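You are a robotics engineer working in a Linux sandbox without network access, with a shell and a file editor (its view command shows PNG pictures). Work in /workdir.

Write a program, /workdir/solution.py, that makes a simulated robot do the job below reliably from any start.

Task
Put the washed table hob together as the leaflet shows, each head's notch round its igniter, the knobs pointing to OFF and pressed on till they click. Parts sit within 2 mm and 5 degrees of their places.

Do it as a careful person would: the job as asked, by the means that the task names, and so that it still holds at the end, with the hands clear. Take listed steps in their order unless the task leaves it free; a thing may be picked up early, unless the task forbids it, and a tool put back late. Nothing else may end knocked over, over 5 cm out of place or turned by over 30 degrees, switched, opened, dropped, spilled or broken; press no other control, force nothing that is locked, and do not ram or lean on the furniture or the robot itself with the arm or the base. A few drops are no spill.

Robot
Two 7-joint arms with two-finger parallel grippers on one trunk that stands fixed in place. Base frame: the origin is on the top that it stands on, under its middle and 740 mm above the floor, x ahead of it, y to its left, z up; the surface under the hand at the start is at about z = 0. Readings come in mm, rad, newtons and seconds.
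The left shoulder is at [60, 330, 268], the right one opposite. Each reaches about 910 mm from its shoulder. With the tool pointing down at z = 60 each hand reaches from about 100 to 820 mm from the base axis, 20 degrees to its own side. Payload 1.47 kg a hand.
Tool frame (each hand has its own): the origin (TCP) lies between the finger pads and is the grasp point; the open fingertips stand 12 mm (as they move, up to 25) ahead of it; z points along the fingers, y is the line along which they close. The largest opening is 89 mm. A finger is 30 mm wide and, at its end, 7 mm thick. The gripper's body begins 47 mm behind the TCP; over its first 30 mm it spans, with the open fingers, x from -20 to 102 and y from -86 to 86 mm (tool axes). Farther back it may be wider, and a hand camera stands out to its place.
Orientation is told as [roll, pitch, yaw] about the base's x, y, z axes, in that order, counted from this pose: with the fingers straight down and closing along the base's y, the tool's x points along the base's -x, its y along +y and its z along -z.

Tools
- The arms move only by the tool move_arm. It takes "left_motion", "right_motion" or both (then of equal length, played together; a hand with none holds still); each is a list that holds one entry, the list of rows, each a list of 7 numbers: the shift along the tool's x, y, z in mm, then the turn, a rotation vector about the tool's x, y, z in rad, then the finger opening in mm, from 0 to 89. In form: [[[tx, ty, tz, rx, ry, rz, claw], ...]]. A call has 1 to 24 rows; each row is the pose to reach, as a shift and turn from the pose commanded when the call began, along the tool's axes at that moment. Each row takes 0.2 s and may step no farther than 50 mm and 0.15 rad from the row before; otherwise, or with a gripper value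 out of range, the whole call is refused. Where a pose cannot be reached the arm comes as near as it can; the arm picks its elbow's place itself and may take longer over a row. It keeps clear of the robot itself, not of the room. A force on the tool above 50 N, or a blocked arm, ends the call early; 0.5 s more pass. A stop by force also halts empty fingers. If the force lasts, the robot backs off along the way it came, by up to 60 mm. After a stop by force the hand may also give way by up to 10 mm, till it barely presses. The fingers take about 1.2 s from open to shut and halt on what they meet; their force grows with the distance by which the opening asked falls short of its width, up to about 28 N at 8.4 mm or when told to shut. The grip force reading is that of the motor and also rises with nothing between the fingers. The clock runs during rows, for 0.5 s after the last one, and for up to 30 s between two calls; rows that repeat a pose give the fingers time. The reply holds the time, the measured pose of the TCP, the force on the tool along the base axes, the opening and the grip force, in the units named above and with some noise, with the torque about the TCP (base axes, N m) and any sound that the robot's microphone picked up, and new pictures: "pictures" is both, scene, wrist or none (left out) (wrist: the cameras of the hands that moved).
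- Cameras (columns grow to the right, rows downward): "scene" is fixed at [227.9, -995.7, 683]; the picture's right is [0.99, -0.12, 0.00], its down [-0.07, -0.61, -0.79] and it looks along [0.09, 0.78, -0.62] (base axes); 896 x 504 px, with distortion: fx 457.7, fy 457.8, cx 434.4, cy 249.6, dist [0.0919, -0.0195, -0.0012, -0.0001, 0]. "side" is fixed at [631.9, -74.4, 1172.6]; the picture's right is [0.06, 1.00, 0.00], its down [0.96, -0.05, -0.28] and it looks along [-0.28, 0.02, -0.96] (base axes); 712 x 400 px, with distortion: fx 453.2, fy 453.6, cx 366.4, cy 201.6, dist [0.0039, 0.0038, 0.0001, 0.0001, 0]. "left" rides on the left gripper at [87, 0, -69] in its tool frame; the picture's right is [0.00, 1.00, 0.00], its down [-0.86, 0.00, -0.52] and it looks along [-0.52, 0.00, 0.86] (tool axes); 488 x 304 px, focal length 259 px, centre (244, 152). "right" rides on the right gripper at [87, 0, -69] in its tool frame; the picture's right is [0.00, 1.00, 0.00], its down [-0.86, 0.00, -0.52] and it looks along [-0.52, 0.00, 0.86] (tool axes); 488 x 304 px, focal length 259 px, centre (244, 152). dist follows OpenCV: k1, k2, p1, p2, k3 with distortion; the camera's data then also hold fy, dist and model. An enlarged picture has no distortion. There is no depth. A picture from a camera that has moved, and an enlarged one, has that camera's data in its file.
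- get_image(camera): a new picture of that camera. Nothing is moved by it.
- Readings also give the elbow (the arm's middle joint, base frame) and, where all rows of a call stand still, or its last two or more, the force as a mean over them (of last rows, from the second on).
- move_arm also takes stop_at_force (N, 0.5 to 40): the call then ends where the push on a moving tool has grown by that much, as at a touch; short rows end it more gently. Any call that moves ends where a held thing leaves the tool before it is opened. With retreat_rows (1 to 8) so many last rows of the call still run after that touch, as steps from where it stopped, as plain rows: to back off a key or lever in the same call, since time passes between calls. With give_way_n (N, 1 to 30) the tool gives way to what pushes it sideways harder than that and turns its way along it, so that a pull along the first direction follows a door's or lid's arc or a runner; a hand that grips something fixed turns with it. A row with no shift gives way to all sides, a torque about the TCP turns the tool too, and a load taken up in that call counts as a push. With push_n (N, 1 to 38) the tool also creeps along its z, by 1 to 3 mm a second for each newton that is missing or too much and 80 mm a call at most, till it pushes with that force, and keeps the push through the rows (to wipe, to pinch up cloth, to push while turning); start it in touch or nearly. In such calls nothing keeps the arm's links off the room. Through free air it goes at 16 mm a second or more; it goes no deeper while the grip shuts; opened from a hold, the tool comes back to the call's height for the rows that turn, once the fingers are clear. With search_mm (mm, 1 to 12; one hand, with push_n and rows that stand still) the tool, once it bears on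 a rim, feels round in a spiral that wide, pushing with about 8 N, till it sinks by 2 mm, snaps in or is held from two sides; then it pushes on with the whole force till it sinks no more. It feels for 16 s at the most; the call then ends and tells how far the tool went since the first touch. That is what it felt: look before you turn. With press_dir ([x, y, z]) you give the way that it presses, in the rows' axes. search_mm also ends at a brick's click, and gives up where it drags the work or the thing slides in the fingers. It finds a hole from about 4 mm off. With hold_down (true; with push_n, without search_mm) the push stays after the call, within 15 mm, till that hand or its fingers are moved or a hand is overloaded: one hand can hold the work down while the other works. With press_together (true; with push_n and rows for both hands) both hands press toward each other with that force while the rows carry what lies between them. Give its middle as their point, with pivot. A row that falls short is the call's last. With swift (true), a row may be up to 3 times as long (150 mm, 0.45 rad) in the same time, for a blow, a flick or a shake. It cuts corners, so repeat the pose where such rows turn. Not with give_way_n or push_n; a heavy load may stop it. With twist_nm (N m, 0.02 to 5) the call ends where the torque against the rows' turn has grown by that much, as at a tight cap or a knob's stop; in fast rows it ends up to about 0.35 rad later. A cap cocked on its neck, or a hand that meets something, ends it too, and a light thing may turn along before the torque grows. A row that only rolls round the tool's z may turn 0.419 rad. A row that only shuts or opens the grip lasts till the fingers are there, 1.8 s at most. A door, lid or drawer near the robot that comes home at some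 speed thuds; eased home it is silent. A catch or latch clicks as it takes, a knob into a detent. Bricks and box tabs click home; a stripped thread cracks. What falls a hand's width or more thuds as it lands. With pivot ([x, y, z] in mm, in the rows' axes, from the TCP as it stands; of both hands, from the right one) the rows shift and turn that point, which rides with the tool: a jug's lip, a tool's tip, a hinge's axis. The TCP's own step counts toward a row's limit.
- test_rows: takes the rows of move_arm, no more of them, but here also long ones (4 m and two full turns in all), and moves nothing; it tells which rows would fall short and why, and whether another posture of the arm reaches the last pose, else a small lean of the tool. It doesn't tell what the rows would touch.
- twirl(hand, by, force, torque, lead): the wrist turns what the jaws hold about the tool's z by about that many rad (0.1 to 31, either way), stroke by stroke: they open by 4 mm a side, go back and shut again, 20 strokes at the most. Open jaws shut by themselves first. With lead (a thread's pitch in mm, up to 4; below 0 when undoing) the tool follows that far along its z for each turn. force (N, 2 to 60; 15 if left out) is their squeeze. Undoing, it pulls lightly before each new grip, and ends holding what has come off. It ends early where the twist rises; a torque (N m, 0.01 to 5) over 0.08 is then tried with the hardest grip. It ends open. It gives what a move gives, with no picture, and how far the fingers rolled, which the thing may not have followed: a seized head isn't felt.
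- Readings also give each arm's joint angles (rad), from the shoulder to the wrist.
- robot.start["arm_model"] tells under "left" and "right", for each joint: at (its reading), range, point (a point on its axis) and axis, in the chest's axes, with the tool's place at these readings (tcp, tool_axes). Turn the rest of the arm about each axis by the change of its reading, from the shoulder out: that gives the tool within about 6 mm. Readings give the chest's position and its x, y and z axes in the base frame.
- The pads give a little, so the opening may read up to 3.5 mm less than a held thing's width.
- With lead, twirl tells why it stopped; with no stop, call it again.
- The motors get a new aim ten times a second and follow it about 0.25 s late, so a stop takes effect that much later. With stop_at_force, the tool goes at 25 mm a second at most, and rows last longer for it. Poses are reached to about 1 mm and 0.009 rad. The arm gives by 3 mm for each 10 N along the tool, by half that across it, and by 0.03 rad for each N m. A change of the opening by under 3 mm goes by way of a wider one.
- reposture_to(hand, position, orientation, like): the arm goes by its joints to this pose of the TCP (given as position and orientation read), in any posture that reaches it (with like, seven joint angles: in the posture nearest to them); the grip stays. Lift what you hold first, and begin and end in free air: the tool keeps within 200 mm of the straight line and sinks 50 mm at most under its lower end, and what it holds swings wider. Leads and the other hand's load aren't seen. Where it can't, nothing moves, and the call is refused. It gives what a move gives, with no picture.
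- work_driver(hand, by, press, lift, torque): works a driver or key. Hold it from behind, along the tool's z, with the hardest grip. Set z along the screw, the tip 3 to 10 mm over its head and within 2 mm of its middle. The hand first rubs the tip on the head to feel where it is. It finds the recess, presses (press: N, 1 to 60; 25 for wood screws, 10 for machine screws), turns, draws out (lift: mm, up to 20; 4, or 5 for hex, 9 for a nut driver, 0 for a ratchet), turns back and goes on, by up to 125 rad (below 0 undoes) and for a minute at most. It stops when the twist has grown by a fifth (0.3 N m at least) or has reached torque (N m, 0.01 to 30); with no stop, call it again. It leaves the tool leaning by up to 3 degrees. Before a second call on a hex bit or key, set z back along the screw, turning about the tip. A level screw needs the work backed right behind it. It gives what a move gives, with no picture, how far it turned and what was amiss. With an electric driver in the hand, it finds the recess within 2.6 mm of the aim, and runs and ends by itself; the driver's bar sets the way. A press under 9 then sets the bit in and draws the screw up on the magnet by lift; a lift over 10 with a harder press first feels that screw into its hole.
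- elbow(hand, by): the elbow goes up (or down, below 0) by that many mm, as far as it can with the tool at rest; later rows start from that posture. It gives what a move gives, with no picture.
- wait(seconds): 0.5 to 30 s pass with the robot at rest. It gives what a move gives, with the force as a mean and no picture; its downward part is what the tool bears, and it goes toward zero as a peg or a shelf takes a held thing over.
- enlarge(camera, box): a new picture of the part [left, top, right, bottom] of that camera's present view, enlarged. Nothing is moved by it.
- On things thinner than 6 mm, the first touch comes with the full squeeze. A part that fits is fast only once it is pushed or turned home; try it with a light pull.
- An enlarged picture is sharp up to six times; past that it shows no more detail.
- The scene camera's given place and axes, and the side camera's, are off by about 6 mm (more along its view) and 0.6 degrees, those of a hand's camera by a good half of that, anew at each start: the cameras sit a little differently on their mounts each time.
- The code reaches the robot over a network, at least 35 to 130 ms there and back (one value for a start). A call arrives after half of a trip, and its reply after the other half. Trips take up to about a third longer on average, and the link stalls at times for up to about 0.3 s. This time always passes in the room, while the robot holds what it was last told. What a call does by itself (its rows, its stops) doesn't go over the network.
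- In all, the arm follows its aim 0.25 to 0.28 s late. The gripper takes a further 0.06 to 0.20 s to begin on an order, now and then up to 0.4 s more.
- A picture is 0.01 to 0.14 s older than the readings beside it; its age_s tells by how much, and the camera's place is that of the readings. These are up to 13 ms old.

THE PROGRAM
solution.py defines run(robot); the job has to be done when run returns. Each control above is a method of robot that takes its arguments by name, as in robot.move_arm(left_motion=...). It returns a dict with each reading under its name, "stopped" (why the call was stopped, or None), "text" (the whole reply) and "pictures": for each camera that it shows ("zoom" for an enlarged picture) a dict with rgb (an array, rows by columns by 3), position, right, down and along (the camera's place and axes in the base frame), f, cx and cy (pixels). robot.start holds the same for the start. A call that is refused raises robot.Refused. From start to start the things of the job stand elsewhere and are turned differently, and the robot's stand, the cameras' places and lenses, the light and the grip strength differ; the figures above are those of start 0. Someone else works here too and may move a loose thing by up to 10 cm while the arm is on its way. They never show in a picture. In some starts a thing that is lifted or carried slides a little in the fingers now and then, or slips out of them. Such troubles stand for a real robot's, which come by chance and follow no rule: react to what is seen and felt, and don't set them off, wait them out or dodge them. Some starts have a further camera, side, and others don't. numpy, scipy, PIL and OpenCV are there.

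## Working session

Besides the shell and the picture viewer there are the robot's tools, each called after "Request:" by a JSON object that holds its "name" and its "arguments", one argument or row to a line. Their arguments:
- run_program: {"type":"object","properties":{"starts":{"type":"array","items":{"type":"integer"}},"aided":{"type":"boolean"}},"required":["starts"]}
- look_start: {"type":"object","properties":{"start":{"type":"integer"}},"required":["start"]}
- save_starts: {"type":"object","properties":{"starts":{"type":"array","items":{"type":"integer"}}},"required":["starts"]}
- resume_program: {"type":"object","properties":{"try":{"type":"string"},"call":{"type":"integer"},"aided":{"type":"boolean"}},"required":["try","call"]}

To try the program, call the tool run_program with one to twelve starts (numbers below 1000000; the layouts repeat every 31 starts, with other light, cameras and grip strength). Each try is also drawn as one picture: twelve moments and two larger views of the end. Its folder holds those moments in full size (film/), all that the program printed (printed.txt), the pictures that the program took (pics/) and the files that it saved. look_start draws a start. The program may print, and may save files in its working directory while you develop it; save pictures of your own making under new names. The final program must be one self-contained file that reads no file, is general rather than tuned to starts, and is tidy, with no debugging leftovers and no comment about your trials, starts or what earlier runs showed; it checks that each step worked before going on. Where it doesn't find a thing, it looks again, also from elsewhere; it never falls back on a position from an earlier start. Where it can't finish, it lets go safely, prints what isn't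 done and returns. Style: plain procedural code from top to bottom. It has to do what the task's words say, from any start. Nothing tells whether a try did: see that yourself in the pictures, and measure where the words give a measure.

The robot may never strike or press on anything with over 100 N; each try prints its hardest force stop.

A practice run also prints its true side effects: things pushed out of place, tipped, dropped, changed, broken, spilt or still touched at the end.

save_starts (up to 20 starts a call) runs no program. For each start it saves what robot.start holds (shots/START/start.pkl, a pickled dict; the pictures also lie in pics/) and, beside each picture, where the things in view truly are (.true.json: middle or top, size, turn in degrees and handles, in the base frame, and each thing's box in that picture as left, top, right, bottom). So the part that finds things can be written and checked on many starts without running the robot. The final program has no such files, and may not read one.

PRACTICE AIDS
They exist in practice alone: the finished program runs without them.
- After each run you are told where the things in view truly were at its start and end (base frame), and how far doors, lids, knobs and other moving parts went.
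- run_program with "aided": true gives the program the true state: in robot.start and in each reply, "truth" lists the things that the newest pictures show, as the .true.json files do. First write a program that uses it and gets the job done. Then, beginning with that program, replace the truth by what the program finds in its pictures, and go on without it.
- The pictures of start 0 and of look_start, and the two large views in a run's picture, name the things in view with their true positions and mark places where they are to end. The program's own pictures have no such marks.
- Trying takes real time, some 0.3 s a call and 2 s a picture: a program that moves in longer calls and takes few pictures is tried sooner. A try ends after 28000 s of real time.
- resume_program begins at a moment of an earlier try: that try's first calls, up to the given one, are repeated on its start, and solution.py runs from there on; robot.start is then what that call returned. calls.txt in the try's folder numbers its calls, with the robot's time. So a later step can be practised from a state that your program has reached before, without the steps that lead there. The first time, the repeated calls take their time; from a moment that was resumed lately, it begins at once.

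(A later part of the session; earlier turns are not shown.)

```bash
cd /workdir; cat src/d_finding.py src/e_arms.py
```

```text
# ----------------------------------------------------------------- finding

def looks_right(view, form, where):
    """Whether the colours at that pose are those of the shape's kind."""
    radius = form.radius
    body, core = {
        "dish": ((radius - 14, 3), (radius - 24, 3)),
        "head": ((radius - 5, 19), (4, 24)),
        "ring": ((radius - 4.5, 12), (radius - 6, 12)),
        "cap": ((0.7 * radius, 14), (7, 15)),
        "support": ((radius - 3, 8.5), (radius + 10, 0)),
        "knob": ((12, 14), (radius + 16, 0)),
        "seat": ((radius - 7, 10), (5, 5)),
    }[form.kind]
    light, blue = colours(view, where, hoop(*body))
    ratio = np.median(light) / np.median(colours(view, where, hoop(*core))[0])
    if form.kind == "dish":
        return np.percentile(blue, 75) > -0.04
    if form.kind == "ring":
        return np.median(blue) < -0.39
    if form.kind in ("head", "seat"):
        return ratio > 1.8 and np.median(blue) > -0.3
    if form.kind == "cap":
        around = np.percentile(colours(view, where, hoop(radius + 14, 0))[0], 70) if where[2, 3] < 30 else 150
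        return 0.45 < ratio < 1.6 and np.median(light) < 0.8 * around and np.median(blue) > -0.3
    return ratio < 0.75 and np.median(blue) < 0.03


def on_wood(view, form, where):
    blue = colours(view, where, hoop(form.radius + 14, 0))[1]
    return np.mean((blue < -0.15) & (blue > -0.42)) > 0.45


def turned_to_fit(form, views, where, grain, limit=np.pi):
    """The pose turned about its axis, by limit at most, so that the shape's marks fit the pictures."""
    if not form.period:
        return where
    poses = np.array([where @ pose(yaw=angle) for angle in span(min(limit, form.period / 2), 2 * DEG)])
    merit = edge_match(views, form.marks, poses, grain)
    if form.kind == "knob":
        for view in views:
            pixels = project(view, placed(poses, rods([(4, 0, 28), (14, 0, 28)])[:, :3]))
            light = np.percentile(pick_pixels(view.smooth, pixels).mean(-1), 25, axis=1)
            merit += light / (light.max() + 1)
    return poses[merit.argmax()]


def behind_leaflet(view, leaflet, where):
    """Whether the line of sight to that pose passes through the leaflet's face."""
    if leaflet is None:
        return False
    eye, goal = placed(np.linalg.inv(leaflet), np.array([view.camera[:3, 3], where[:3, 3]]))
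    before, after = (1.37 * (point[0] + 96) - point[2] for point in (eye, goal))
    hit = eye + (goal - eye) * before / (before - after)
    return before * after < 0 and abs(hit[1]) < 215 and hit[2] < 275


def sightings(view, forms, leaflet=None, floor=0.0):
    """The parts that the picture shows standing upright on the table, or on the hob's plate."""
    found = []
    for match, form, where in round_things(view, forms, floor):
        if match < 0.5 or not looks_right(view, form, where) or behind_leaflet(view, leaflet, where):
            continue
        if floor or on_wood(view, form, where):
            where = turned_to_fit(form, [view], where, 1.5)
            where, quality = fit(form, [view], where, (2, 2, 0.01, 1e-4, 1e-4, 0.05), (2.5, 2))
            found.append(Record(form=form, where=where, merit=(match + quality) / 2))
    return found


def pooled(seen):
    """Merges the sightings of several pictures to one for each place, the surest first."""
    for one in seen:
        others = [o.merit for o in seen if o.form is one.form and apart(o.where, one.where) < 18]
        one.weight = one.merit + 0.04 * min(len(others) - 1, 2)
    kept = []
    for one in sorted(seen, key=lambda one: -one.weight):
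        if all(apart(one.where, other.where) > 0.8 * max(one.form.radius, other.form.radius) + 8 for other in kept):
            kept.append(one)
    return kept


def find_hob(views):
    """Swings the hob's outline round each seat that the pictures show; None if it fits nowhere."""
    form, seats, best = hob_shape(), [seat_shape(size) for size in SEATS], (0.4, None)
    for view in views:
        for match, seat, where in round_things(view, seats, PLATE_Z):
            if match > 0.6 and looks_right(view, seat, where):
                back = np.linalg.inv(pose((*SEATS[seat.size], PLATE_Z)))
                poses = np.array([where @ pose(yaw=angle) @ back for angle in np.arange(0, TURN, 1.5 * DEG)])
                merit = edge_match([view], form.top, poses, 4.0)
                best = max(best, (merit.max(), poses[merit.argmax()]), key=lambda pair: pair[0])
    return best[1]


def find_leaflet(views):
    """The pose at which the leaflet's border lies on edges and its face on paper; None if there is none."""
    form = leaflet_shape()
    poses = np.array([pose((x, y, 0), yaw) for x, y, yaw in
                      lattice(640 + span(156, 12), span(480, 12), span(18, 3) * DEG)])
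    margin = rods([(-88, -198, 13), (-88, 198, 13), (88, 198, 254), (88, -198, 254), (-88, -198, 13)])[:, :3]
    paper, count = np.zeros(len(poses)), np.zeros(len(poses))
    for view in views:
        red, _, blue = cv2.split(cv2.GaussianBlur(view.colour, (0, 0), 2))
        pale = ((blue - red) / (blue + red + 10) > -0.17) & (red > 70)
        pixels = project(view, placed(poses, margin))
        paper += pick_pixels(pale * view.free, pixels).sum(1)
        count += pick_pixels(view.free, pixels).sum(1)
    poses = poses[paper > 0.7 * np.maximum(count, 16)]
    if not len(poses):
        return None
    merit = edge_match(views, form.top, poses, 12.0)
    return poses[merit.argmax()] if merit.max() > 0.3 else None


# -------------------------------------------------------------------- arms

def make_arm(robot, name):
    picture = robot.start["pictures"][name]
    side = 1 if name == "left" else -1
    arm = Record(robot=robot, name=name, side=side, shoulder=np.array([60.0, 330.0 * side, 268.0]), opening=89.0,
                 tint=np.ones(3), calibrated=False, parked=False, load=None, clicks=0, lens=picture["f"])
    take_readings(arm, robot.start)
    axes = Rotation.from_matrix(np.c_[picture["right"], picture["down"], picture["along"]]).as_matrix()
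    arm.mount = between(arm.tool, frame(picture["position"], axes))
    arm.aim = arm.tool
    return arm


def take_readings(arm, reply):
    axes = Rotation.from_euler("xyz", reply[arm.name + "_orientation"]).as_matrix() @ DOWN
    arm.tool = frame(reply[arm.name + "_position"], axes)
    arm.width = reply[arm.name + "_width"]
    arm.force = np.array(reply.get(arm.name + "_mean force", reply[arm.name + "_wrist_force"]))
    arm.joints = reply[arm.name + "_joint angles"]
    arm.stopped = reply.get("stopped")
    arm.clicks += "snap" in str(reply.get("heard", ""))


def rows_to(arm, poses):
    """Rows for the poses, their turns counted on past half a turn."""
    rows, turn = [], np.zeros(3)
    for where in poses:
        shift, short_way = np.split(untwist(between(arm.aim, where)), 2)
        long_way = short_way * (1 - TURN / max(np.linalg.norm(short_way), 1e-6))
        turn = min(short_way, long_way, key=lambda way: np.linalg.norm(way - turn))
        rows.append([*map(float, shift), *map(float, turn), arm.opening])
    return rows


def move(arm, poses, opening=None, **options):
    """Takes the tool through the poses; True if it came to the last one without a stop.

    Rows count from the pose last commanded, which is kept as arm.aim and put right by the readings."""
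    arm.parked = False
    if opening is not None:
        arm.opening = float(min(opening, 89.0))
    for start in range(0, len(poses), 22):
        some = poses[start:start + 22]
        take_readings(arm, arm.robot.move_arm(**{arm.name + "_motion": [rows_to(arm, some)]}, **options))
        arm.aim = some[-1]
        error = untwist(between(arm.aim, arm.tool))
        shift, turn = np.linalg.norm(error[:3]), np.linalg.norm(error[3:])
        if turn > 0.014 or "measured" in (arm.stopped or ""):
            arm.aim = arm.tool
        elif arm.stopped or shift > 2.0:
            arm.aim = frame(arm.tool[:3, 3], arm.aim[:3, :3])
        if arm.stopped or shift > 15.0 or turn > 0.05:
            return False
    return True


def thinned(poses, count):
    """At most so many of the poses, the last among them."""
    return poses[::-int(np.ceil(len(poses) / count))][::-1]


def in_reach(arm, poses):
    """Asks the robot whether the arm can pass through the poses from where it is now."""
    try:
        reply = arm.robot.test_rows(**{arm.name + "_motion": [rows_to(arm, thinned(poses, 24))]})
    except arm.robot.Refused:
        return False
    return "every row is in reach" in reply["text"]


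def straight(start, goal, step=46.0):
    """Poses on the straight way to goal, near enough to each other to serve as rows."""
    shift, turn = goal[:3, 3] - start[:3, 3], untwist(between(start, goal))[3:]
    count = int(np.ceil(max(np.linalg.norm(shift) / step, np.linalg.norm(turn) / 0.14, 1)))
    return [frame(start[:3, 3] + shift * k / count, start[:3, :3] @ Rotation.from_rotvec(turn * k / count).as_matrix())
            for k in range(1, count + 1)]


def go(arm, goal, opening=None, step=46.0, **options):
    return move(arm, straight(arm.aim, goal, step) + [goal], opening, **options)


def descend(arm, goal, stages, held=np.eye(4)):
    """Goes down to goal in stages (height left, step), each taking out the error that the one before left.

    The error is taken at the held pose.  False after a touch."""
    for height, step in stages:
        arm.aim = pose((arm.tool @ held - arm.aim @ held)[:3, 3]) @ arm.aim
        if not move(arm, straight(arm.aim, raised(goal, height), step), stop_at_force=6):
            return False
    return True


def set_fingers(arm, opening):
    move(arm, [arm.aim], opening)


def shoot(arm):
    picture = arm.robot.get_image(camera=arm.name)["pictures"][arm.name]
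    return Record(arm=arm, picture=picture, tool=arm.tool, width=arm.width)


def shoot_close(arm, point, half):
    """An enlarged picture that reaches about half mm to each side of a point."""
    x, y, depth = between(arm.tool @ arm.mount, pose(point))[:3, 3]
    size = np.clip(arm.lens * half / max(depth, 30.0), 26, 152) * np.array([1.6, 1.0])
    middle = np.clip(arm.lens * np.array([x, y]) / max(depth, 30.0) + (244, 152), size, (488, 304) - size)
    box = [int(round(value)) for value in (*(middle - size), *(middle + size))]
    picture = arm.robot.enlarge(camera=arm.name, box=box)["pictures"]["zoom"]
    return Record(arm=arm, picture=picture, tool=arm.tool, width=arm.width)
```

```bash
cd /workdir; cat src/f_room.py src/g_survey.py
```

```text
# ---------------------------------------------------------------- the room
# What stands in the way is kept as a map of heights.

CELL = 2.5
MAP_CORNER = np.array([-400.0, -1100.0])
TALL = 2000.0


def disc(x, y, radius):
    return hoop(radius, 0, (x, y), 24)[:, :2]


def slab(where, x_from, x_to, half_y):
    corners = [(x_from, -half_y, 0), (x_to, -half_y, 0), (x_to, half_y, 0), (x_from, half_y, 0)]
    return placed(where, np.array(corners))[:, :2]


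def solids(form, where):
    """Heights and outlines of the tubes and blocks of an upright shape."""
    for x, y, inner, outer, _, top in form.tubes:
        x, y, z = placed(where, np.array([(x, y, top)]))[0]
        yield z, [disc(x, y, radius) for radius in (outer, inner) if radius > 0]
    for inside, low, high in form.blocks:
        yield where[2, 3] + high[2], [slab(where @ inside, low[0], high[0], high[1])]


def obstacles(world, without, fine):
    """Heights and outlines of all known things but the parts in without; parts count as solid unless fine."""
    things = [(60, disc(0, 0, 53)), (100, slab(pose(), -115, 73, 29)), (TALL, slab(pose(), -300, 18, 19))]
    for arm in world.arms:
        things += [(15, disc(*arm.shoulder[:2], 64)), (TALL, disc(*arm.shoulder[:2], 52)),
                   (70, slab(pose(arm.shoulder), -100, 0, 35))]
    standing = [part for part in world.parts if part.where is not None]
    if world.leaflet is None:
        things.append((270, slab(pose(), 480, 1000, 1100)))
    else:
        things += [(1.37 * (x + 108), slab(world.leaflet, x, 96, 210)) for x in range(-96, 96, 12)]
        wall = max([slab(world.leaflet, -96, 96, 210)[:, 0].max()] + [part.where[0, 3] + 62 for part in standing])
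        things.append((TALL, slab(pose(), wall, 1000, 1100)))
    if world.hob is not None:
        things += [(PLATE_Z, slab(world.hob, -175, 175, 115)), (39, slab(world.hob @ pose((0, 115, 0)), 112, 128, 24))]
    things = [(height, [corners]) for height, corners in things]
    if world.hob is not None:
        things += solids(hob_shape(), world.hob)
    for part in standing:
        if any(part is other for other in without):
            continue
        if fine and tilt(part.where) < 5 * DEG:
            things += solids(part.form, part.where)
        else:
            points = placed(part.where, outline(part.form))
            things.append((points[:, 2].max(), [cv2.convexHull(points[:, :2].astype(np.float32))[:, 0]]))
    return things


def outline(form):
    """Points on the cylinder that encloses a part."""
    return np.vstack([hoop(form.radius, z, count=16)[:, :3] for z in (0, form.height)] + [np.zeros(3)])


def height_maps(world, margins, without=(), fine=False):
    """Maps on which everything is wider by each of the margins."""
    heights = np.zeros((int(2200 / CELL), int(1400 / CELL)), np.float32)
    for height, outlines in sorted(obstacles(world, without, fine), key=lambda thing: thing[0]):
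        cv2.fillPoly(heights, [np.rint((corners - MAP_CORNER) / CELL).astype(np.int32) for corners in outlines], float(height))
    sizes = [2 * int(round(margin / CELL)) + 1 for margin in margins]
    return [cv2.dilate(heights, cv2.getStructuringElement(cv2.MORPH_ELLIPSE, (size, size))) for size in sizes]


def intrusion(heights, tools, points):
    """For each tool pose, how far it would have to rise for the points to clear the map."""
    points = placed(tools, points)
    return (pick_pixels(heights, (points[..., :2] - MAP_CORNER) / CELL) - points[..., 2]).max(-1)


def hand_points(opening):
    """Points on the fingers, the gripper's body, its camera and the wrist, in the tool frame."""
    finger = finger_points(opening)
    wrist = [hoop(52, z, count=12)[:, :3] for z in (-120, -180, -240, -300)]
    return np.vstack([finger, finger * (1, -1, 1), lattice(span(38, 19), span(52, 26), [-40]),
                      lattice([58, 80, 105], span(30, 30), [-43]), lattice([-60], span(30, 30), [-66]), *wrist])


def roll_of(arm, tools):
    """The tool's heading counted from the line out of the shoulder; the wrist cannot pass through 0."""
    out = tools[..., :3, 3] - 250 * tools[..., :3, 2] - arm.shoulder
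    return (heading(tools) - np.arctan2(out[..., 1], out[..., 0])) % TURN


def wrist_roll(arm):
    return np.pi + arm.side * arm.joints[6]


def strain(arm, tools):
    """A cost for each tool pose: 0 where the arm is at ease, infinite where it cannot get."""
    axis = tools[..., :3, 2]
    flange = tools[..., :3, 3] - 250 * axis - arm.shoulder
    out = flange * (1, 1, 0)
    spread = np.linalg.norm(out, axis=-1)
    out -= (out * axis).sum(-1, keepdims=True) * axis
    stretch = np.linalg.norm(flange - 76 * out / np.linalg.norm(out, axis=-1, keepdims=True), axis=-1)
    roll = abs(roll_of(arm, tools) - np.pi)
    cost = 0.1 * roll ** 2 + np.maximum(0, stretch - 600) / 40 + np.maximum(0, 150 - stretch) / 40
    cost += np.maximum(0, 300 - np.hypot(flange[..., 0], flange[..., 1] + 2 * arm.shoulder[1])) / 60
    return np.where((stretch > 113) & (stretch < 642) & (spread > 120) & (roll < 163 * DEG), cost, np.inf)


def swing(arm, start, goal, roll):
    """Poses from start to goal on an arc round the shoulder, the wrist turning on from roll."""
    ends = []
    for tool in (start, goal):
        x, y = tool[:2, 3] - arm.shoulder[:2]
        bearing, yaw = np.arctan2(y, x), heading(tool)
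        yaw += TURN * round(((roll_of(arm, tool) if ends else roll) + bearing - yaw) / TURN)
        lean = Rotation.from_matrix(pose(yaw=-yaw)[:3, :3] @ tool[:3, :3] @ DOWN).as_rotvec()
        ends.append(np.r_[np.hypot(x, y), bearing, tool[2, 3], yaw, lean])
    change = ends[1] - ends[0]
    length = np.linalg.norm([change[0], change[1] * max(ends[0][0], ends[1][0]), change[2]])
    poses = []
    for share in np.linspace(0, 1, int(np.ceil(max(length / 30, np.linalg.norm(change[3:]) / 0.135, 1))) + 1):
        radius, bearing, z, yaw, *lean = ends[0] + change * share
        position = (*(arm.shoulder[:2] + radius * np.array([np.cos(bearing), np.sin(bearing)])), z)
        poses.append(pose(position, yaw) @ frame((0, 0, 0), Rotation.from_rotvec(lean).as_matrix() @ DOWN))
    return np.array(poses)


def cheapest_track(places, costs):
    """One place out of each row of places, from the middle of the first row to the middle of the last."""
    lanes = np.arange(places.shape[1])
    total, choices = np.where(lanes == len(lanes) // 2, 0.0, np.inf), []
    for k in range(1, len(places)):
        length = np.linalg.norm(places[k][:, None] - places[k - 1][None], axis=2) + 1
        sums = total + np.where(length < 56, length ** 1.2 * (costs[k][:, None] + costs[k - 1][None]), np.inf)
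        choices.append(sums.argmin(1))
        total = sums.min(1)
    track = [len(lanes) // 2]
    for choice in reversed(choices):
        track.insert(0, choice[track[0]])
    return np.arange(len(places)), np.array(track)


def routes(world, arm, start, goal, opening, roll, load=None, held=None):
    """Ways from start to goal that keep the hand off everything, the best first.

    A load goes low and round other things, so that it falls only a little if it slips."""
    arc, points = swing(arm, start, goal, roll), hand_points(opening)
    along = np.gradient(arc[:, :2, 3] @ (1, 1j)) + 1e-6
    shifts = np.outer(1j * along / abs(along), span(170, 10))
    tools = np.repeat(arc[:, None], shifts.shape[1], axis=1)
    tools[..., :2, 3] += np.stack([shifts.real, shifts.imag], -1)
    if load is not None:
        points = np.vstack([points, placed(held, outline(load.form))])
    needs = [tools[..., 2, 3] + intrusion(np.maximum(heights + 20, 70) if load is None else heights + 13, tools, points)
             for heights in height_maps(world, (22, 12, 0), [load])]
    if load is None:
        needs = np.maximum(needs, tools[..., 2, 3])
    costs = needs + np.array([0, 30, 400])[:, None, None]
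    tools[..., 2, 3] = np.choose(costs.argmin(0), needs)
    costs = 1 + (costs.min(0) - (costs.min() if load else arc[:, None, 2, 3])) / (15 if load else 60)
    if load is not None:
        x, y = tools[..., 0, 3], tools[..., 1, 3]
        costs += 20 * ((x < 60) | (y < world.table[0]) | (y > world.table[1]))
    ease, ways = np.minimum(strain(arm, tools), 100), []
    for care, stiffness in ((1, 0), (8, 0.01), (1, 1)):
        poses = tools[cheapest_track(tools[..., :2, 3], costs + care * ease + stiffness * abs(shifts))]
        z = np.r_[start[2, 3], poses[:, 2, 3], goal[2, 3]]
        distance = abs(np.arange(len(z))[:, None] - np.arange(len(z)))
        poses[:, 2, 3] = (z[None] - 45 * np.maximum(distance - 1, 0)).max(1)[1:-1]
        if z.max() < 700 and not any(np.allclose(poses, other) for other in ways):
            ways.append(poses)
            way = [start]
            for where in (*poses, goal):
                if not np.allclose(where, way[-1], atol=1e-3):
                    way += straight(way[-1], where, 49)
            yield way[1:] + [goal]


def follow_route(world, arm, goal):
    held = arm.load.held if arm.load else None
    for way in routes(world, arm, arm.aim, goal, max(arm.width, arm.opening), wrist_roll(arm), arm.load, held):
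        if in_reach(arm, way):
            return move(arm, way)
    return False


def reposture(arm, goal):
    """Rises clear of everything and goes to goal by the joints, into an untwisted posture; True if it did."""
    go(arm, raised(arm.aim, max(0, 340 - arm.aim[2, 3])))
    x, y = goal[:2, 3] - arm.shoulder[:2]
    joints = [-arm.side * np.arctan2(y, x), -0.4, 0, 2.2, 0, 1.3, arm.side * (roll_of(arm, goal) - np.pi)]
    if arm.tool[2, 3] < 200:
        return False
    try:
        take_readings(arm, arm.robot.reposture_to(
            hand=arm.name, position=goal[:3, 3].tolist(), like=[float(angle) for angle in joints],
            orientation=Rotation.from_matrix(goal[:3, :3] @ DOWN).as_euler("xyz").tolist()))
    except arm.robot.Refused:
        return False
    arm.aim = arm.tool
    return apart(arm.tool, goal) < 15


def park(world, arm):
    """Takes the hand up and out to its own side and untwists the arm; True if it is there."""
    if not arm.parked:
        goal = tool_pose(arm.shoulder + (0, 310 * arm.side, 92), -90 * DEG * arm.side)
        arrived = follow_route(world, arm, goal)
        arm.parked = (arrived and abs(arm.joints[2]) < 0.9) or reposture(arm, goal) or arrived
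    return arm.parked


def make_room(world, arm):
    return all(park(world, other) for other in world.arms if other is not arm)


def travel(world, arm, goal, opening=None):
    """Brings the tool to goal, with the other arm out of the way; True if it got there."""
    if opening is not None:
        arm.opening = float(min(opening, 89.0))
    return make_room(world, arm) and follow_route(world, arm, goal)


def look_at(world, arm, point, distance, leans=(0, 15, -15, 31), roll=np.pi):
    """Brings the camera to that distance from a point and faces it; True if it got there."""
    yaws, leans = lattice(np.arange(0, 360, 10) * DEG, np.array(leans) * DEG).T
    tools = np.array([tool_pose((0, 0, 0), yaw, lean) for yaw, lean in zip(yaws, leans)])
    cameras = tools @ arm.mount
    tools[:, :3, 3] = point - distance * cameras[:, :3, 2] - cameras[:, :3, 3]
    cost = 0.3 * strain(arm, tools) + abs(roll_of(arm, tools) - roll) + 0.6 * (np.arange(len(tools)) % (len(tools) // 36))
    cost[intrusion(np.maximum(height_maps(world, [22])[0] + 20, 70), tools, hand_points(89)) > 0] = np.inf
    for _ in range(3):
        best = cost.argmin()
        if np.isfinite(cost[best]) and travel(world, arm, tools[best], 89):
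            return True
        cost[abs(wrapped(yaws - yaws[best])) < 35 * DEG] = np.inf
    return False
# ------------------------------------------------------------------ survey

# Where an arm looks down from: distance and bearing from its shoulder, camera height.
FIRST_LOOKS = ((410, -50, 540), (410, 5, 540), (400, 60, 520))
MORE_LOOKS = ((260, -85, 480), (270, -20, 480), (260, 100, 480), (520, -25, 480), (520, 30, 480), (260, 40, 480))

# From where a camera looks at the hob to be calibrated: wrist roll and distance.
STATIONS = ((70, 250), (110, 140), (150, 140), (210, 250), (250, 140), (290, 140),
            (250, 250), (180, 140), (120, 140), (90, 250))


def look_down(world, arm, looks):
    shots = []
    for distance, bearing, height in looks:
        point = arm.shoulder * (1, 1, 0) + distance * pose(yaw=bearing * DEG * arm.side)[:3, 0]
        if look_at(world, arm, point, height, (31, 20)):
            shots.append(shoot(arm))
    return shots


def calibrate(world):
    """Measures the hob and the true mounts of both hand cameras together; True if the pictures agree."""
    form, close = hob_shape(), []
    for arm in world.arms:
        wide = []
        for size, (roll, distance) in zip(list(SEATS) * 5, STATIONS):
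            seat, spindle = (placed(world.hob, np.array([(*spots[size], 70.0)]))[0] for spots in (SEATS, SPINDLES))
            far = distance > 200
            if len(wide) < 6 and look_at(world, arm, (seat + spindle) / 2 if far else seat, distance, roll=roll * DEG):
                wide.append(shoot(arm))
                close += [shoot_close(arm, seat, 42)] + ([shoot_close(arm, spindle, 32)] if far else [])
        if len(wide) < 2:
            return False
        adjust(world, form, [arm], wide, (12, 8, 5, 3, 2, 1.5))
        arm.calibrated = True
    return adjust(world, form, world.arms, close, (3, 2, 1.2, 0.7, 0.5)) > 0.45


def adjust(world, form, arms, shots, reaches):
    """Shifts the hob's pose and these arms' camera mounts so that the shots fit best; gives the quality."""
    first = {arm.name: 3 + 6 * k for k, arm in enumerate(arms)}

    def hob_for(values):
        return world.hob @ pose((values[0], values[1], 0), values[2])

    def pose_for(values, view):
        return view.camera @ between(view.camera @ twist(values[first[view.arm.name]:]), hob_for(values))

    spread = (8, 8, 0.04) + (5, 5, 5, 0.008, 0.008, 0.008) * len(arms)
    values, quality = align(form, [make_view(shot) for shot in shots], pose_for, spread, reaches)
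    world.hob = hob_for(values)
    for arm in arms:
        arm.mount = arm.mount @ twist(values[first[arm.name]:])
    return quality


def note_parts(world, shots):
    """Gives every loose part that the shots show its place, on the table or on the hob's plate."""
    loose = [part for part in world.parts if not part.done and part.held is None]
    forms = list({id(part.form): part.form for part in loose}.values())
    seen = []
    for view in map(make_view, shots):
        seen += [one for one in sightings(view, forms, world.leaflet) if not over_hob(world, one.where, -10)]
        if any(part.lifts for part in loose):
            seen += [one for one in sightings(view, [part.form for part in loose if part.lifts], None, PLATE_Z)
                     if over_hob(world, one.where, 0)
                     and all(apart(one.where, world.hob @ pose((*spot, 0))) > 14 for spot in SEATS.values())]
    seen = [one for one in pooled(seen) if one.weight > 0.55
            and sum(form is one.form and apart(one.where, place) < 15 for form, place in world.empty) < 2
            and not any(part.done and part.form is one.form and apart(one.where, part.where) < 25 for part in world.parts)]
    for form in forms:
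        takers = [part for part in loose if part.form is form]
        for one in [one for one in seen if one.form is form][:len(takers)]:
            part = min(takers, key=lambda part: 150 if part.where is None else apart(part.where, one.where))
            takers = [other for other in takers if other is not part]
            if part.where is None or (one.weight > 0.65 and 12 < apart(part.where, one.where) < 150):
                part.where = one.where


def over_hob(world, where, margin):
    x, y = between(world.hob, where)[:2, 3]
    return abs(x) < 175 + margin and abs(y) < 115 + margin


def survey(world):
    """Finds the hob, the leaflet and the parts, and calibrates the cameras; False if the hob isn't found."""
    shots = []
    for looks in (FIRST_LOOKS, MORE_LOOKS):
        for arm in world.arms:
            new = look_down(world, arm, looks)
            if new and looks is FIRST_LOOKS:
                arm.tint = wood_tint([make_view(shot) for shot in new])
            shots += new
        views = [make_view(shot) for shot in shots]
        if world.leaflet is None:
            world.leaflet = find_leaflet(views)
        if world.hob is None:
            world.hob = find_hob(views)
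            if world.hob is not None and not calibrate(world):
                world.hob = None
        if world.hob is not None:
            note_parts(world, shots)
            if world.leaflet is not None and all(part.where is not None for part in world.parts):
                break
    return world.hob is not None


def look_for(world, part, near):
    """Looks for a lost part, first round the place near and then all over the table; True if it is found."""
    arms = sorted(world.arms, key=lambda arm: np.linalg.norm(near[:2] - arm.shoulder[:2]))
    for arm, roll in ((arms[0], 180), (arms[0], 90), (arms[0], 270), (arms[1], 180)):
        if look_at(world, arm, near * (1, 1, 0), 360, (31, 15, 0), roll * DEG):
            note_parts(world, [shoot(arm)])
            if part.where is not None:
                return True
    for looks in (FIRST_LOOKS, MORE_LOOKS):
        for arm in arms:
            note_parts(world, look_down(world, arm, looks))
            if part.where is not None:
                return True
    return False
```

```bash
cd /workdir; cat src/g_tumbled.py src/h_plan.py
```

```text
# ------------------------------------------------------------ fallen parts

def paint_of(view, kind):
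    """Which pixels have the colour of that kind of part."""
    red, green, blue = cv2.split(view.smooth)
    hue = (blue - red) / (blue + red + 10)
    wood = green[(abs(hue + 0.28) < 0.08) & (green > 0.65 * red) & (view.free > 0)]
    light = green / np.percentile(wood if wood.size > 0.15 * green.size else np.minimum(green, 150), 65)
    mask = {"dish": (hue > -0.1) & (light < 0.8),
            "head": (hue > -0.22) & (light > 0.55),
            "ring": (hue < -0.39) & (green > 0.55 * red),
            "cap": (light < 0.45) | ((hue > -0.2) & (light < 0.9))}.get(kind, (light < 0.5) & (green > 0.6 * red))
    return mask.astype(np.float32)


def unexplained(world, view, kind):
    """The view with the edges of all known things masked out, and the kind's colour where they do not account for it."""
    free, weight = view.free.copy(), np.ones(view.free.shape, np.float32)

    def pixels_of(points):
        return project(view, points).clip(-3000, 3000).astype(np.int32)

    known = [(part.form, part.where) for part in world.parts if part.where is not None]
    for form, where in known:
        if form.kind != "support":
            cv2.fillConvexPoly(weight, cv2.convexHull(pixels_of(placed(where, form.edges[:, :3]))), 0.5)
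    for form, where in known + [(hob_shape(), world.hob)]:
        points = form.edges[in_sight(form, form.edges[:, :3], between(where, view.camera)[:3, 3]), :3]
        for pixel in pixels_of(placed(where, points)).tolist():
            cv2.circle(free, pixel, 3, 0, -1)
    if world.leaflet is not None:
        cv2.fillConvexPoly(weight, cv2.convexHull(pixels_of(placed(world.leaflet, leaflet_shape().top[:, :3]))), 0.0)
    return Record(**{**vars(view), "free": free}), cv2.GaussianBlur(paint_of(view, kind) * weight, (0, 0), 1.0)


def tilts(step, most):
    """Turns that spread the z axis evenly over all directions up to most from the vertical."""
    index = np.arange(int(TURN * (1 - np.cos(most)) / step ** 2) + 1)
    angle = np.arccos(1 - (1 - np.cos(most)) * index / index[-1])
    return [twist([0, 0, 0, a * np.cos(2.4 * k), a * np.sin(2.4 * k), 0]) for k, a in zip(index, angle)]


def resting_places(maps, spots, points):
    """The spots, each raised till the points round it rest on one of the height maps."""
    cells = ((spots[:, None] + points)[..., :2] - MAP_CORNER) / CELL
    floor, top = ((pick_pixels(heights, cells) - points[:, 2]).max(1) for heights in maps)
    places = np.vstack([np.c_[spots[:, :2], floor], np.c_[spots[:, :2], top][top > floor + 5]])
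    return places[places[:, 2] < 140]


def fallen_guesses(world, form, view, near):
    """Poses round the place near at which the picture may show the part, lying any way up: (merit, pose)."""
    large, (bare, paint) = form.radius > 40, unexplained(world, view, form.kind)
    peaks = cv2.dilate(paint, np.ones((3, 3), np.uint8))
    spots = near * (1, 1, 0) + lattice(span(170, 4), span(170, 4), [0])
    maps = [height_maps(world, [0], without, True)[0] for without in (world.parts, ())]
    found = []
    for turn in tilts(9 * DEG, 75 * DEG) if large else tilts(16 * DEG, np.pi):
        turn = turn @ pose((0, 0, -form.core[1]))
        core, around = placed(turn, hoop(*form.core, count=14)[:, :3]), hoop(form.radius + 9, 0, count=10)[:, :3]
        if large:
            around = placed(turn, np.vstack([around, around * (form.circles[1][0] - 10) / (form.radius + 9)]))
        body = placed(turn, form.edges[:, :3])
        body = np.vstack([placed(turn, hoop(form.radius - 3, form.core[1] - 3, count=12)[:, :3]), body[body[:, 2].argmin()]])
        places = resting_places(maps, spots, body)
        pixels = project(view, places[:, None] + core)
        seen = pick_pixels(view.free, pixels)
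        colour = (pick_pixels(peaks, pixels) * seen).sum(1) / np.maximum(seen.sum(1), 10)
        places, colour = places[colour > 0.45], colour[colour > 0.45]
        if len(places):
            colour -= pick_pixels(paint, project(view, places[:, None] + around)).mean(1) * (form.kind != "head")
            poses = np.repeat(turn[None], len(places), axis=0)
            poses[:, :3, 3] += places
            rims = rims_in_sight(form, pose(near) @ turn, view)
            merit = edge_match([bare], rims[::len(rims) // 30], poses, 4.0) + 0.6 * colour
            merit -= 0.25 * (abs(turn[2, 2]) < 0.55 and form.kind != "knob")
            found += [(merit[index], poses[index]) for index in np.argsort(-merit)[:4]]
    return sorted(found, key=lambda pair: -pair[0])


def distinct(found, count, angle):
    """The best poses of a list of (merit, pose) that differ from each other by that angle."""
    kept = []
    for _, where in sorted(found, key=lambda pair: -pair[0]):
        if len(kept) < count and all(np.linalg.norm(untwist(between(other, where))[3:]) > angle for other in kept):
            kept.append(where)
    return kept


def trial_poses(form, guess, spins):
    """For each way that a part near guess may be turned, that turn and the places where it may then be."""
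    large = form.radius > 40
    places = (guess @ pose((0, 0, form.core[1])))[:3, 3] + lattice(span(12, 3), span(12, 3), span(12, 3))
    for turn in tilts(6 * DEG, 80 * DEG) if large else tilts(13 * DEG, np.pi):
        if not large or tilt(between(guess, turn)) < 25 * DEG:
            for angle in spins:
                spun = turn @ pose((0, 0, -form.core[1]), angle)
                above = places[places[:, 2] + placed(spun, form.edges[:, :3])[:, 2].min() > -3]
                if len(above):
                    yield spun, above


def fit_by_edges(form, views, guess):
    """Poses and qualities of the ways in which the shape's edges fit close pictures."""
    found, fits = [], []
    for turn, places in trial_poses(form, guess, [0]):
        poses = np.array([frame(turn[:3, 3] + place, turn[:3, :3]) for place in places])
        rims = [rims_in_sight(form, poses[0], view) for view in views]
        merit = sum(edge_match([view], some[::len(some) // 40 or 1], poses, 3.0) for view, some in zip(views, rims))
        found.append((merit.max(), poses[merit.argmax()]))
    for start in distinct(found, 8, 15 * DEG):
        where = fit(form, views, turned_to_fit(form, views, start, 2.0), (3, 3, 3, 0.12, 0.12, 0.1), (3.0, 2.0))[0]
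        fits.append(fit(form, views, where, (2, 2, 2, 0.06, 0.06, 0.1), (1.5, 1.0, 0.7, 0.5)))
    return fits


def fit_by_outline(form, views, guess):
    """The same for a black part, whose inner edges do not show: all its points must fall on black."""
    gaps, points, found, fits = [], form.edges[:, :3], [], []
    for view in views:
        scale = pixels_per_mm(view, guess)
        paint = cv2.morphologyEx(paint_of(view, form.kind), cv2.MORPH_CLOSE, np.ones((int(4 * scale),) * 2, np.uint8))
        gaps.append(cv2.distanceTransform((1 - paint).astype(np.uint8), cv2.DIST_L2, 5) / scale)

    def misses(values, start):
        pixels = [project(view, placed(start @ twist(values), points)) for view in views]
        return np.concatenate([map_coordinates(gap, at.T[::-1], order=1, mode="nearest") for gap, at in zip(gaps, pixels)])

    few = points[np.linspace(0, len(points) - 1, 60).astype(int)]
    for turn, places in trial_poses(form, guess, np.arange(0, min(form.period, np.pi), 5 / form.radius)):
        miss = 0
        for view, gap in zip(views, gaps):
            offsets = project(view, placed(turn, few) + places.mean(0)) - project(view, places.mean(0))
            miss += np.minimum(pick_pixels(gap, project(view, places)[:, None] + offsets), 5).mean(1)
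        found.append((-miss.min(), pose(places[miss.argmin()]) @ turn))
    for start in distinct(found, 10, 10 * DEG):
        result = least_squares(misses, np.zeros(6), args=(start,), loss="cauchy", f_scale=1.5, max_nfev=25,
                               x_scale=np.repeat([1, 1 / form.radius], 3))
        fits.append((start @ twist(result.x), np.mean(np.exp(-result.fun / 0.5))))
    return fits


def lying_pose(form, views, guess):
    fits = (fit_by_outline if form.kind in ("knob", "support") else fit_by_edges)(form, views, guess)
    return sorted(fits, key=lambda result: -result[1])


# ---------------------------------------------------------------- planning

HOVER = 80.0
LIFT = 14.0
ABOVE_SEAT = 27.0
TIGHT = 7.0


def grip(width, tips, turn, lean=0.0, offset=0.0, cost=0.0):
    """A grasp: the tool's pose in the part's frame, with the fingertips' lowest corner at height tips."""
    tool = tool_pose((-12 * np.sin(lean), offset, tips + 13 * abs(np.sin(lean))), 0.0, lean)
    tool = pose(yaw=turn) @ tool @ pose((0, 0, -tip_reach(width)))
    return Record(tool=tool, width=width, opening=width + 18, cost=cost + 3 * abs(lean))


def grips_for(form, exact):
    """The ways to hold a part; exact ones leave its marks in the camera's sight."""
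    turns = np.arange(0, 360, 15) * DEG
    leans = np.array([0, -10, 10, -19, 19, -27]) * DEG
    if form.kind == "dish":
        return [grip(4.5, 4.5, turn, offset=side * (form.radius - 1.8)) for turn in turns for side in (-1, 1)]
    if form.kind == "support":
        return [grip(38.2, 45.5, turn) for turn in turns[::6]]
    if form.kind == "knob":
        return ([grip(11.8, 15.5, turn) for turn in turns[::12]] +
                [grip(35.0, 2.5, turn, lean, cost=1.5) for turn in turns for lean in leans])
    if form.kind == "head":
        return [grip(2 * form.radius + 1, 9.8, turn, lean, cost=0.5 * abs(turn - np.pi) * exact)
                for turn in turns for lean in leans if not exact or abs(turn - np.pi) < 50 * DEG]
    return [grip(2 * form.radius, 2.5 if form.kind == "ring" else 6.8, turn, lean) for turn in turns for lean in leans]


def goal_of(world, part, size):
    """Where the part belongs on the hob's side of that size."""
    z, yaw = STEPS[part.form.kind]
    return world.hob @ pose((*(SPINDLES if part.form.kind == "knob" else SEATS)[size], z), yaw)


def open_goals(world, part):
    if part.form.size:
        return [goal_of(world, part, part.form.size)]
    goals = [goal_of(world, part, size) for size in SPINDLES]
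    return [goal for goal in goals if not any(other.done and apart(other.where, goal) < 20 for other in world.parts)]


def stack_at(world, where):
    return [part for part in world.parts if part.where is not None and apart(part.where, where) < 15]


def access(arm, maps, tools, opening, rise):
    """The cost of bringing the tool down to each pose from rise mm above it."""
    points = hand_points(opening)
    cost = strain(arm, tools) + 0.3 * strain(arm, raised(tools, rise))
    return cost + sum(np.where(intrusion(heights, tools, points) > 0, price, 0)
                      for heights, price in zip(maps, (np.inf, 6, 0.7, 0.7)))


def plans_for(world, part, start, goal, exact, period):
    """All ways to take the part from start to goal, turned by any multiple of period; the best first."""
    at_start, at_goal = (height_maps(world, (0, 5, 15, 27), [part] + stack_at(world, end), True) for end in (start, goal))
    goals = np.array([goal @ pose(yaw=angle) for angle in np.arange(0, TURN - 0.01, period or 15 * DEG)])
    plans = []
    for arm in world.arms:
        for hold in grips_for(part.form, exact):
            tool = start @ hold.tool
            cost = hold.cost + 0.3 * arm.parked + float(access(arm, at_start, tool, hold.opening, HOVER))
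            if np.isfinite(cost):
                cost += 0.1 * abs(wrapped(heading(tool) - heading(arm.aim)))
                cost += sum(2.0 for other, failed in part.failures
                            if other is arm and abs(wrapped(heading(tool) - heading(failed))) < 25 * DEG)
                costs = access(arm, at_goal, goals @ hold.tool, hold.opening - 5, ABOVE_SEAT)
                costs += 0.1 * abs(roll_of(arm, goals @ hold.tool) - roll_of(arm, tool))
                if np.isfinite(costs.min()):
                    plans.append(Record(arm=arm, grip=hold, goal=goals[costs.argmin()], final=exact,
                                        cost=cost + costs.min()))
    return sorted(plans, key=lambda plan: plan.cost)


def direct_plans(world, part, start):
    plans = [plan for goal in open_goals(world, part)
             for plan in plans_for(world, part, start, goal, True, part.form.period)]
    return sorted(plans, key=lambda plan: plan.cost)


def free_spots(world, part, near):
    """Bare places among the things on the table where the part can be put down, the nearest first."""
    spots = lattice(np.arange(130, 600, 35), span(700, 35))
    crowded = pick_pixels(height_maps(world, [part.form.radius + 45], [part])[0], (spots - MAP_CORNER) / CELL) > 0
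    spots = spots[~crowded & (spots[:, 1] > world.table[0]) & (spots[:, 1] < world.table[1])]
    return [pose((x, y, 0)) for x, y in sorted(spots, key=lambda spot: np.linalg.norm(spot - near[:2, 3]))]


def relay_plans(world, part):
    """Ways to a place on the table from which the part can go to the hob in one move."""
    goals = open_goals(world, part)
    placers = [arm for arm in world.arms
               if any(np.linalg.norm(goal[:2, 3] - arm.shoulder[:2]) < 680 for goal in goals)]
    spots = [spot for spot in free_spots(world, part, part.where)
             if any(250 < np.linalg.norm(spot[:2, 3] - arm.shoulder[:2]) < 620 for arm in placers)]
    for spot in spots[:40:3]:
        for angle in np.arange(0, part.form.period or 1.0, 60 * DEG):
            if direct_plans(world, part, spot @ pose(yaw=angle)):
                plans = plans_for(world, part, part.where, spot @ pose(yaw=angle), False, part.form.period)
                if plans:
                    yield from plans[:3]


def reachable(world, part, plan):
    """Asks the robot whether the arm can follow the plan from where it is now."""
    arm, grasp, release = plan.arm, part.where @ plan.grip.tool, plan.goal @ plan.grip.tool
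    if not make_room(world, arm):
        return False
    hover, above = raised(grasp, HOVER), raised(release, ABOVE_SEAT)
    first = next(routes(world, arm, arm.aim, hover, plan.grip.opening, wrist_roll(arm)), None)
    second = next(routes(world, arm, raised(grasp, LIFT), above, plan.grip.width, roll_of(arm, hover),
                         part, np.linalg.inv(plan.grip.tool)), None)
    return bool(first and second) and in_reach(arm, [*thinned(first, 11), grasp, *thinned(second, 11), release])


def plan_groups(world, part):
    """Roomy plans come before tight ones, and those straight to the hob before those by way of the table."""
    direct = direct_plans(world, part, part.where)
    yield (plan for plan in direct if plan.cost < TIGHT)
    yield (plan for plan in relay_plans(world, part) if plan.cost < TIGHT)
    yield (plan for plan in direct if plan.cost >= TIGHT)
    yield (plan for plan in relay_plans(world, part) if plan.cost >= TIGHT)


def choose_plan(world, part):
    """The best plan that an arm can follow, or None."""
    for plans in plan_groups(world, part):
        refused = []
        for plan in plans:
            if len(refused) == 5:
                break
            if not any(plan.arm is other.arm and apart(plan.goal, other.goal) < 20
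                       and abs(heading(between(plan.grip.tool, other.grip.tool))) < 20 * DEG for other in refused):
                if reachable(world, part, plan):
                    return plan
                if not refused and not plan.arm.parked and park(world, plan.arm) and reachable(world, part, plan):
                    return plan
                refused.append(plan)
    return None
```

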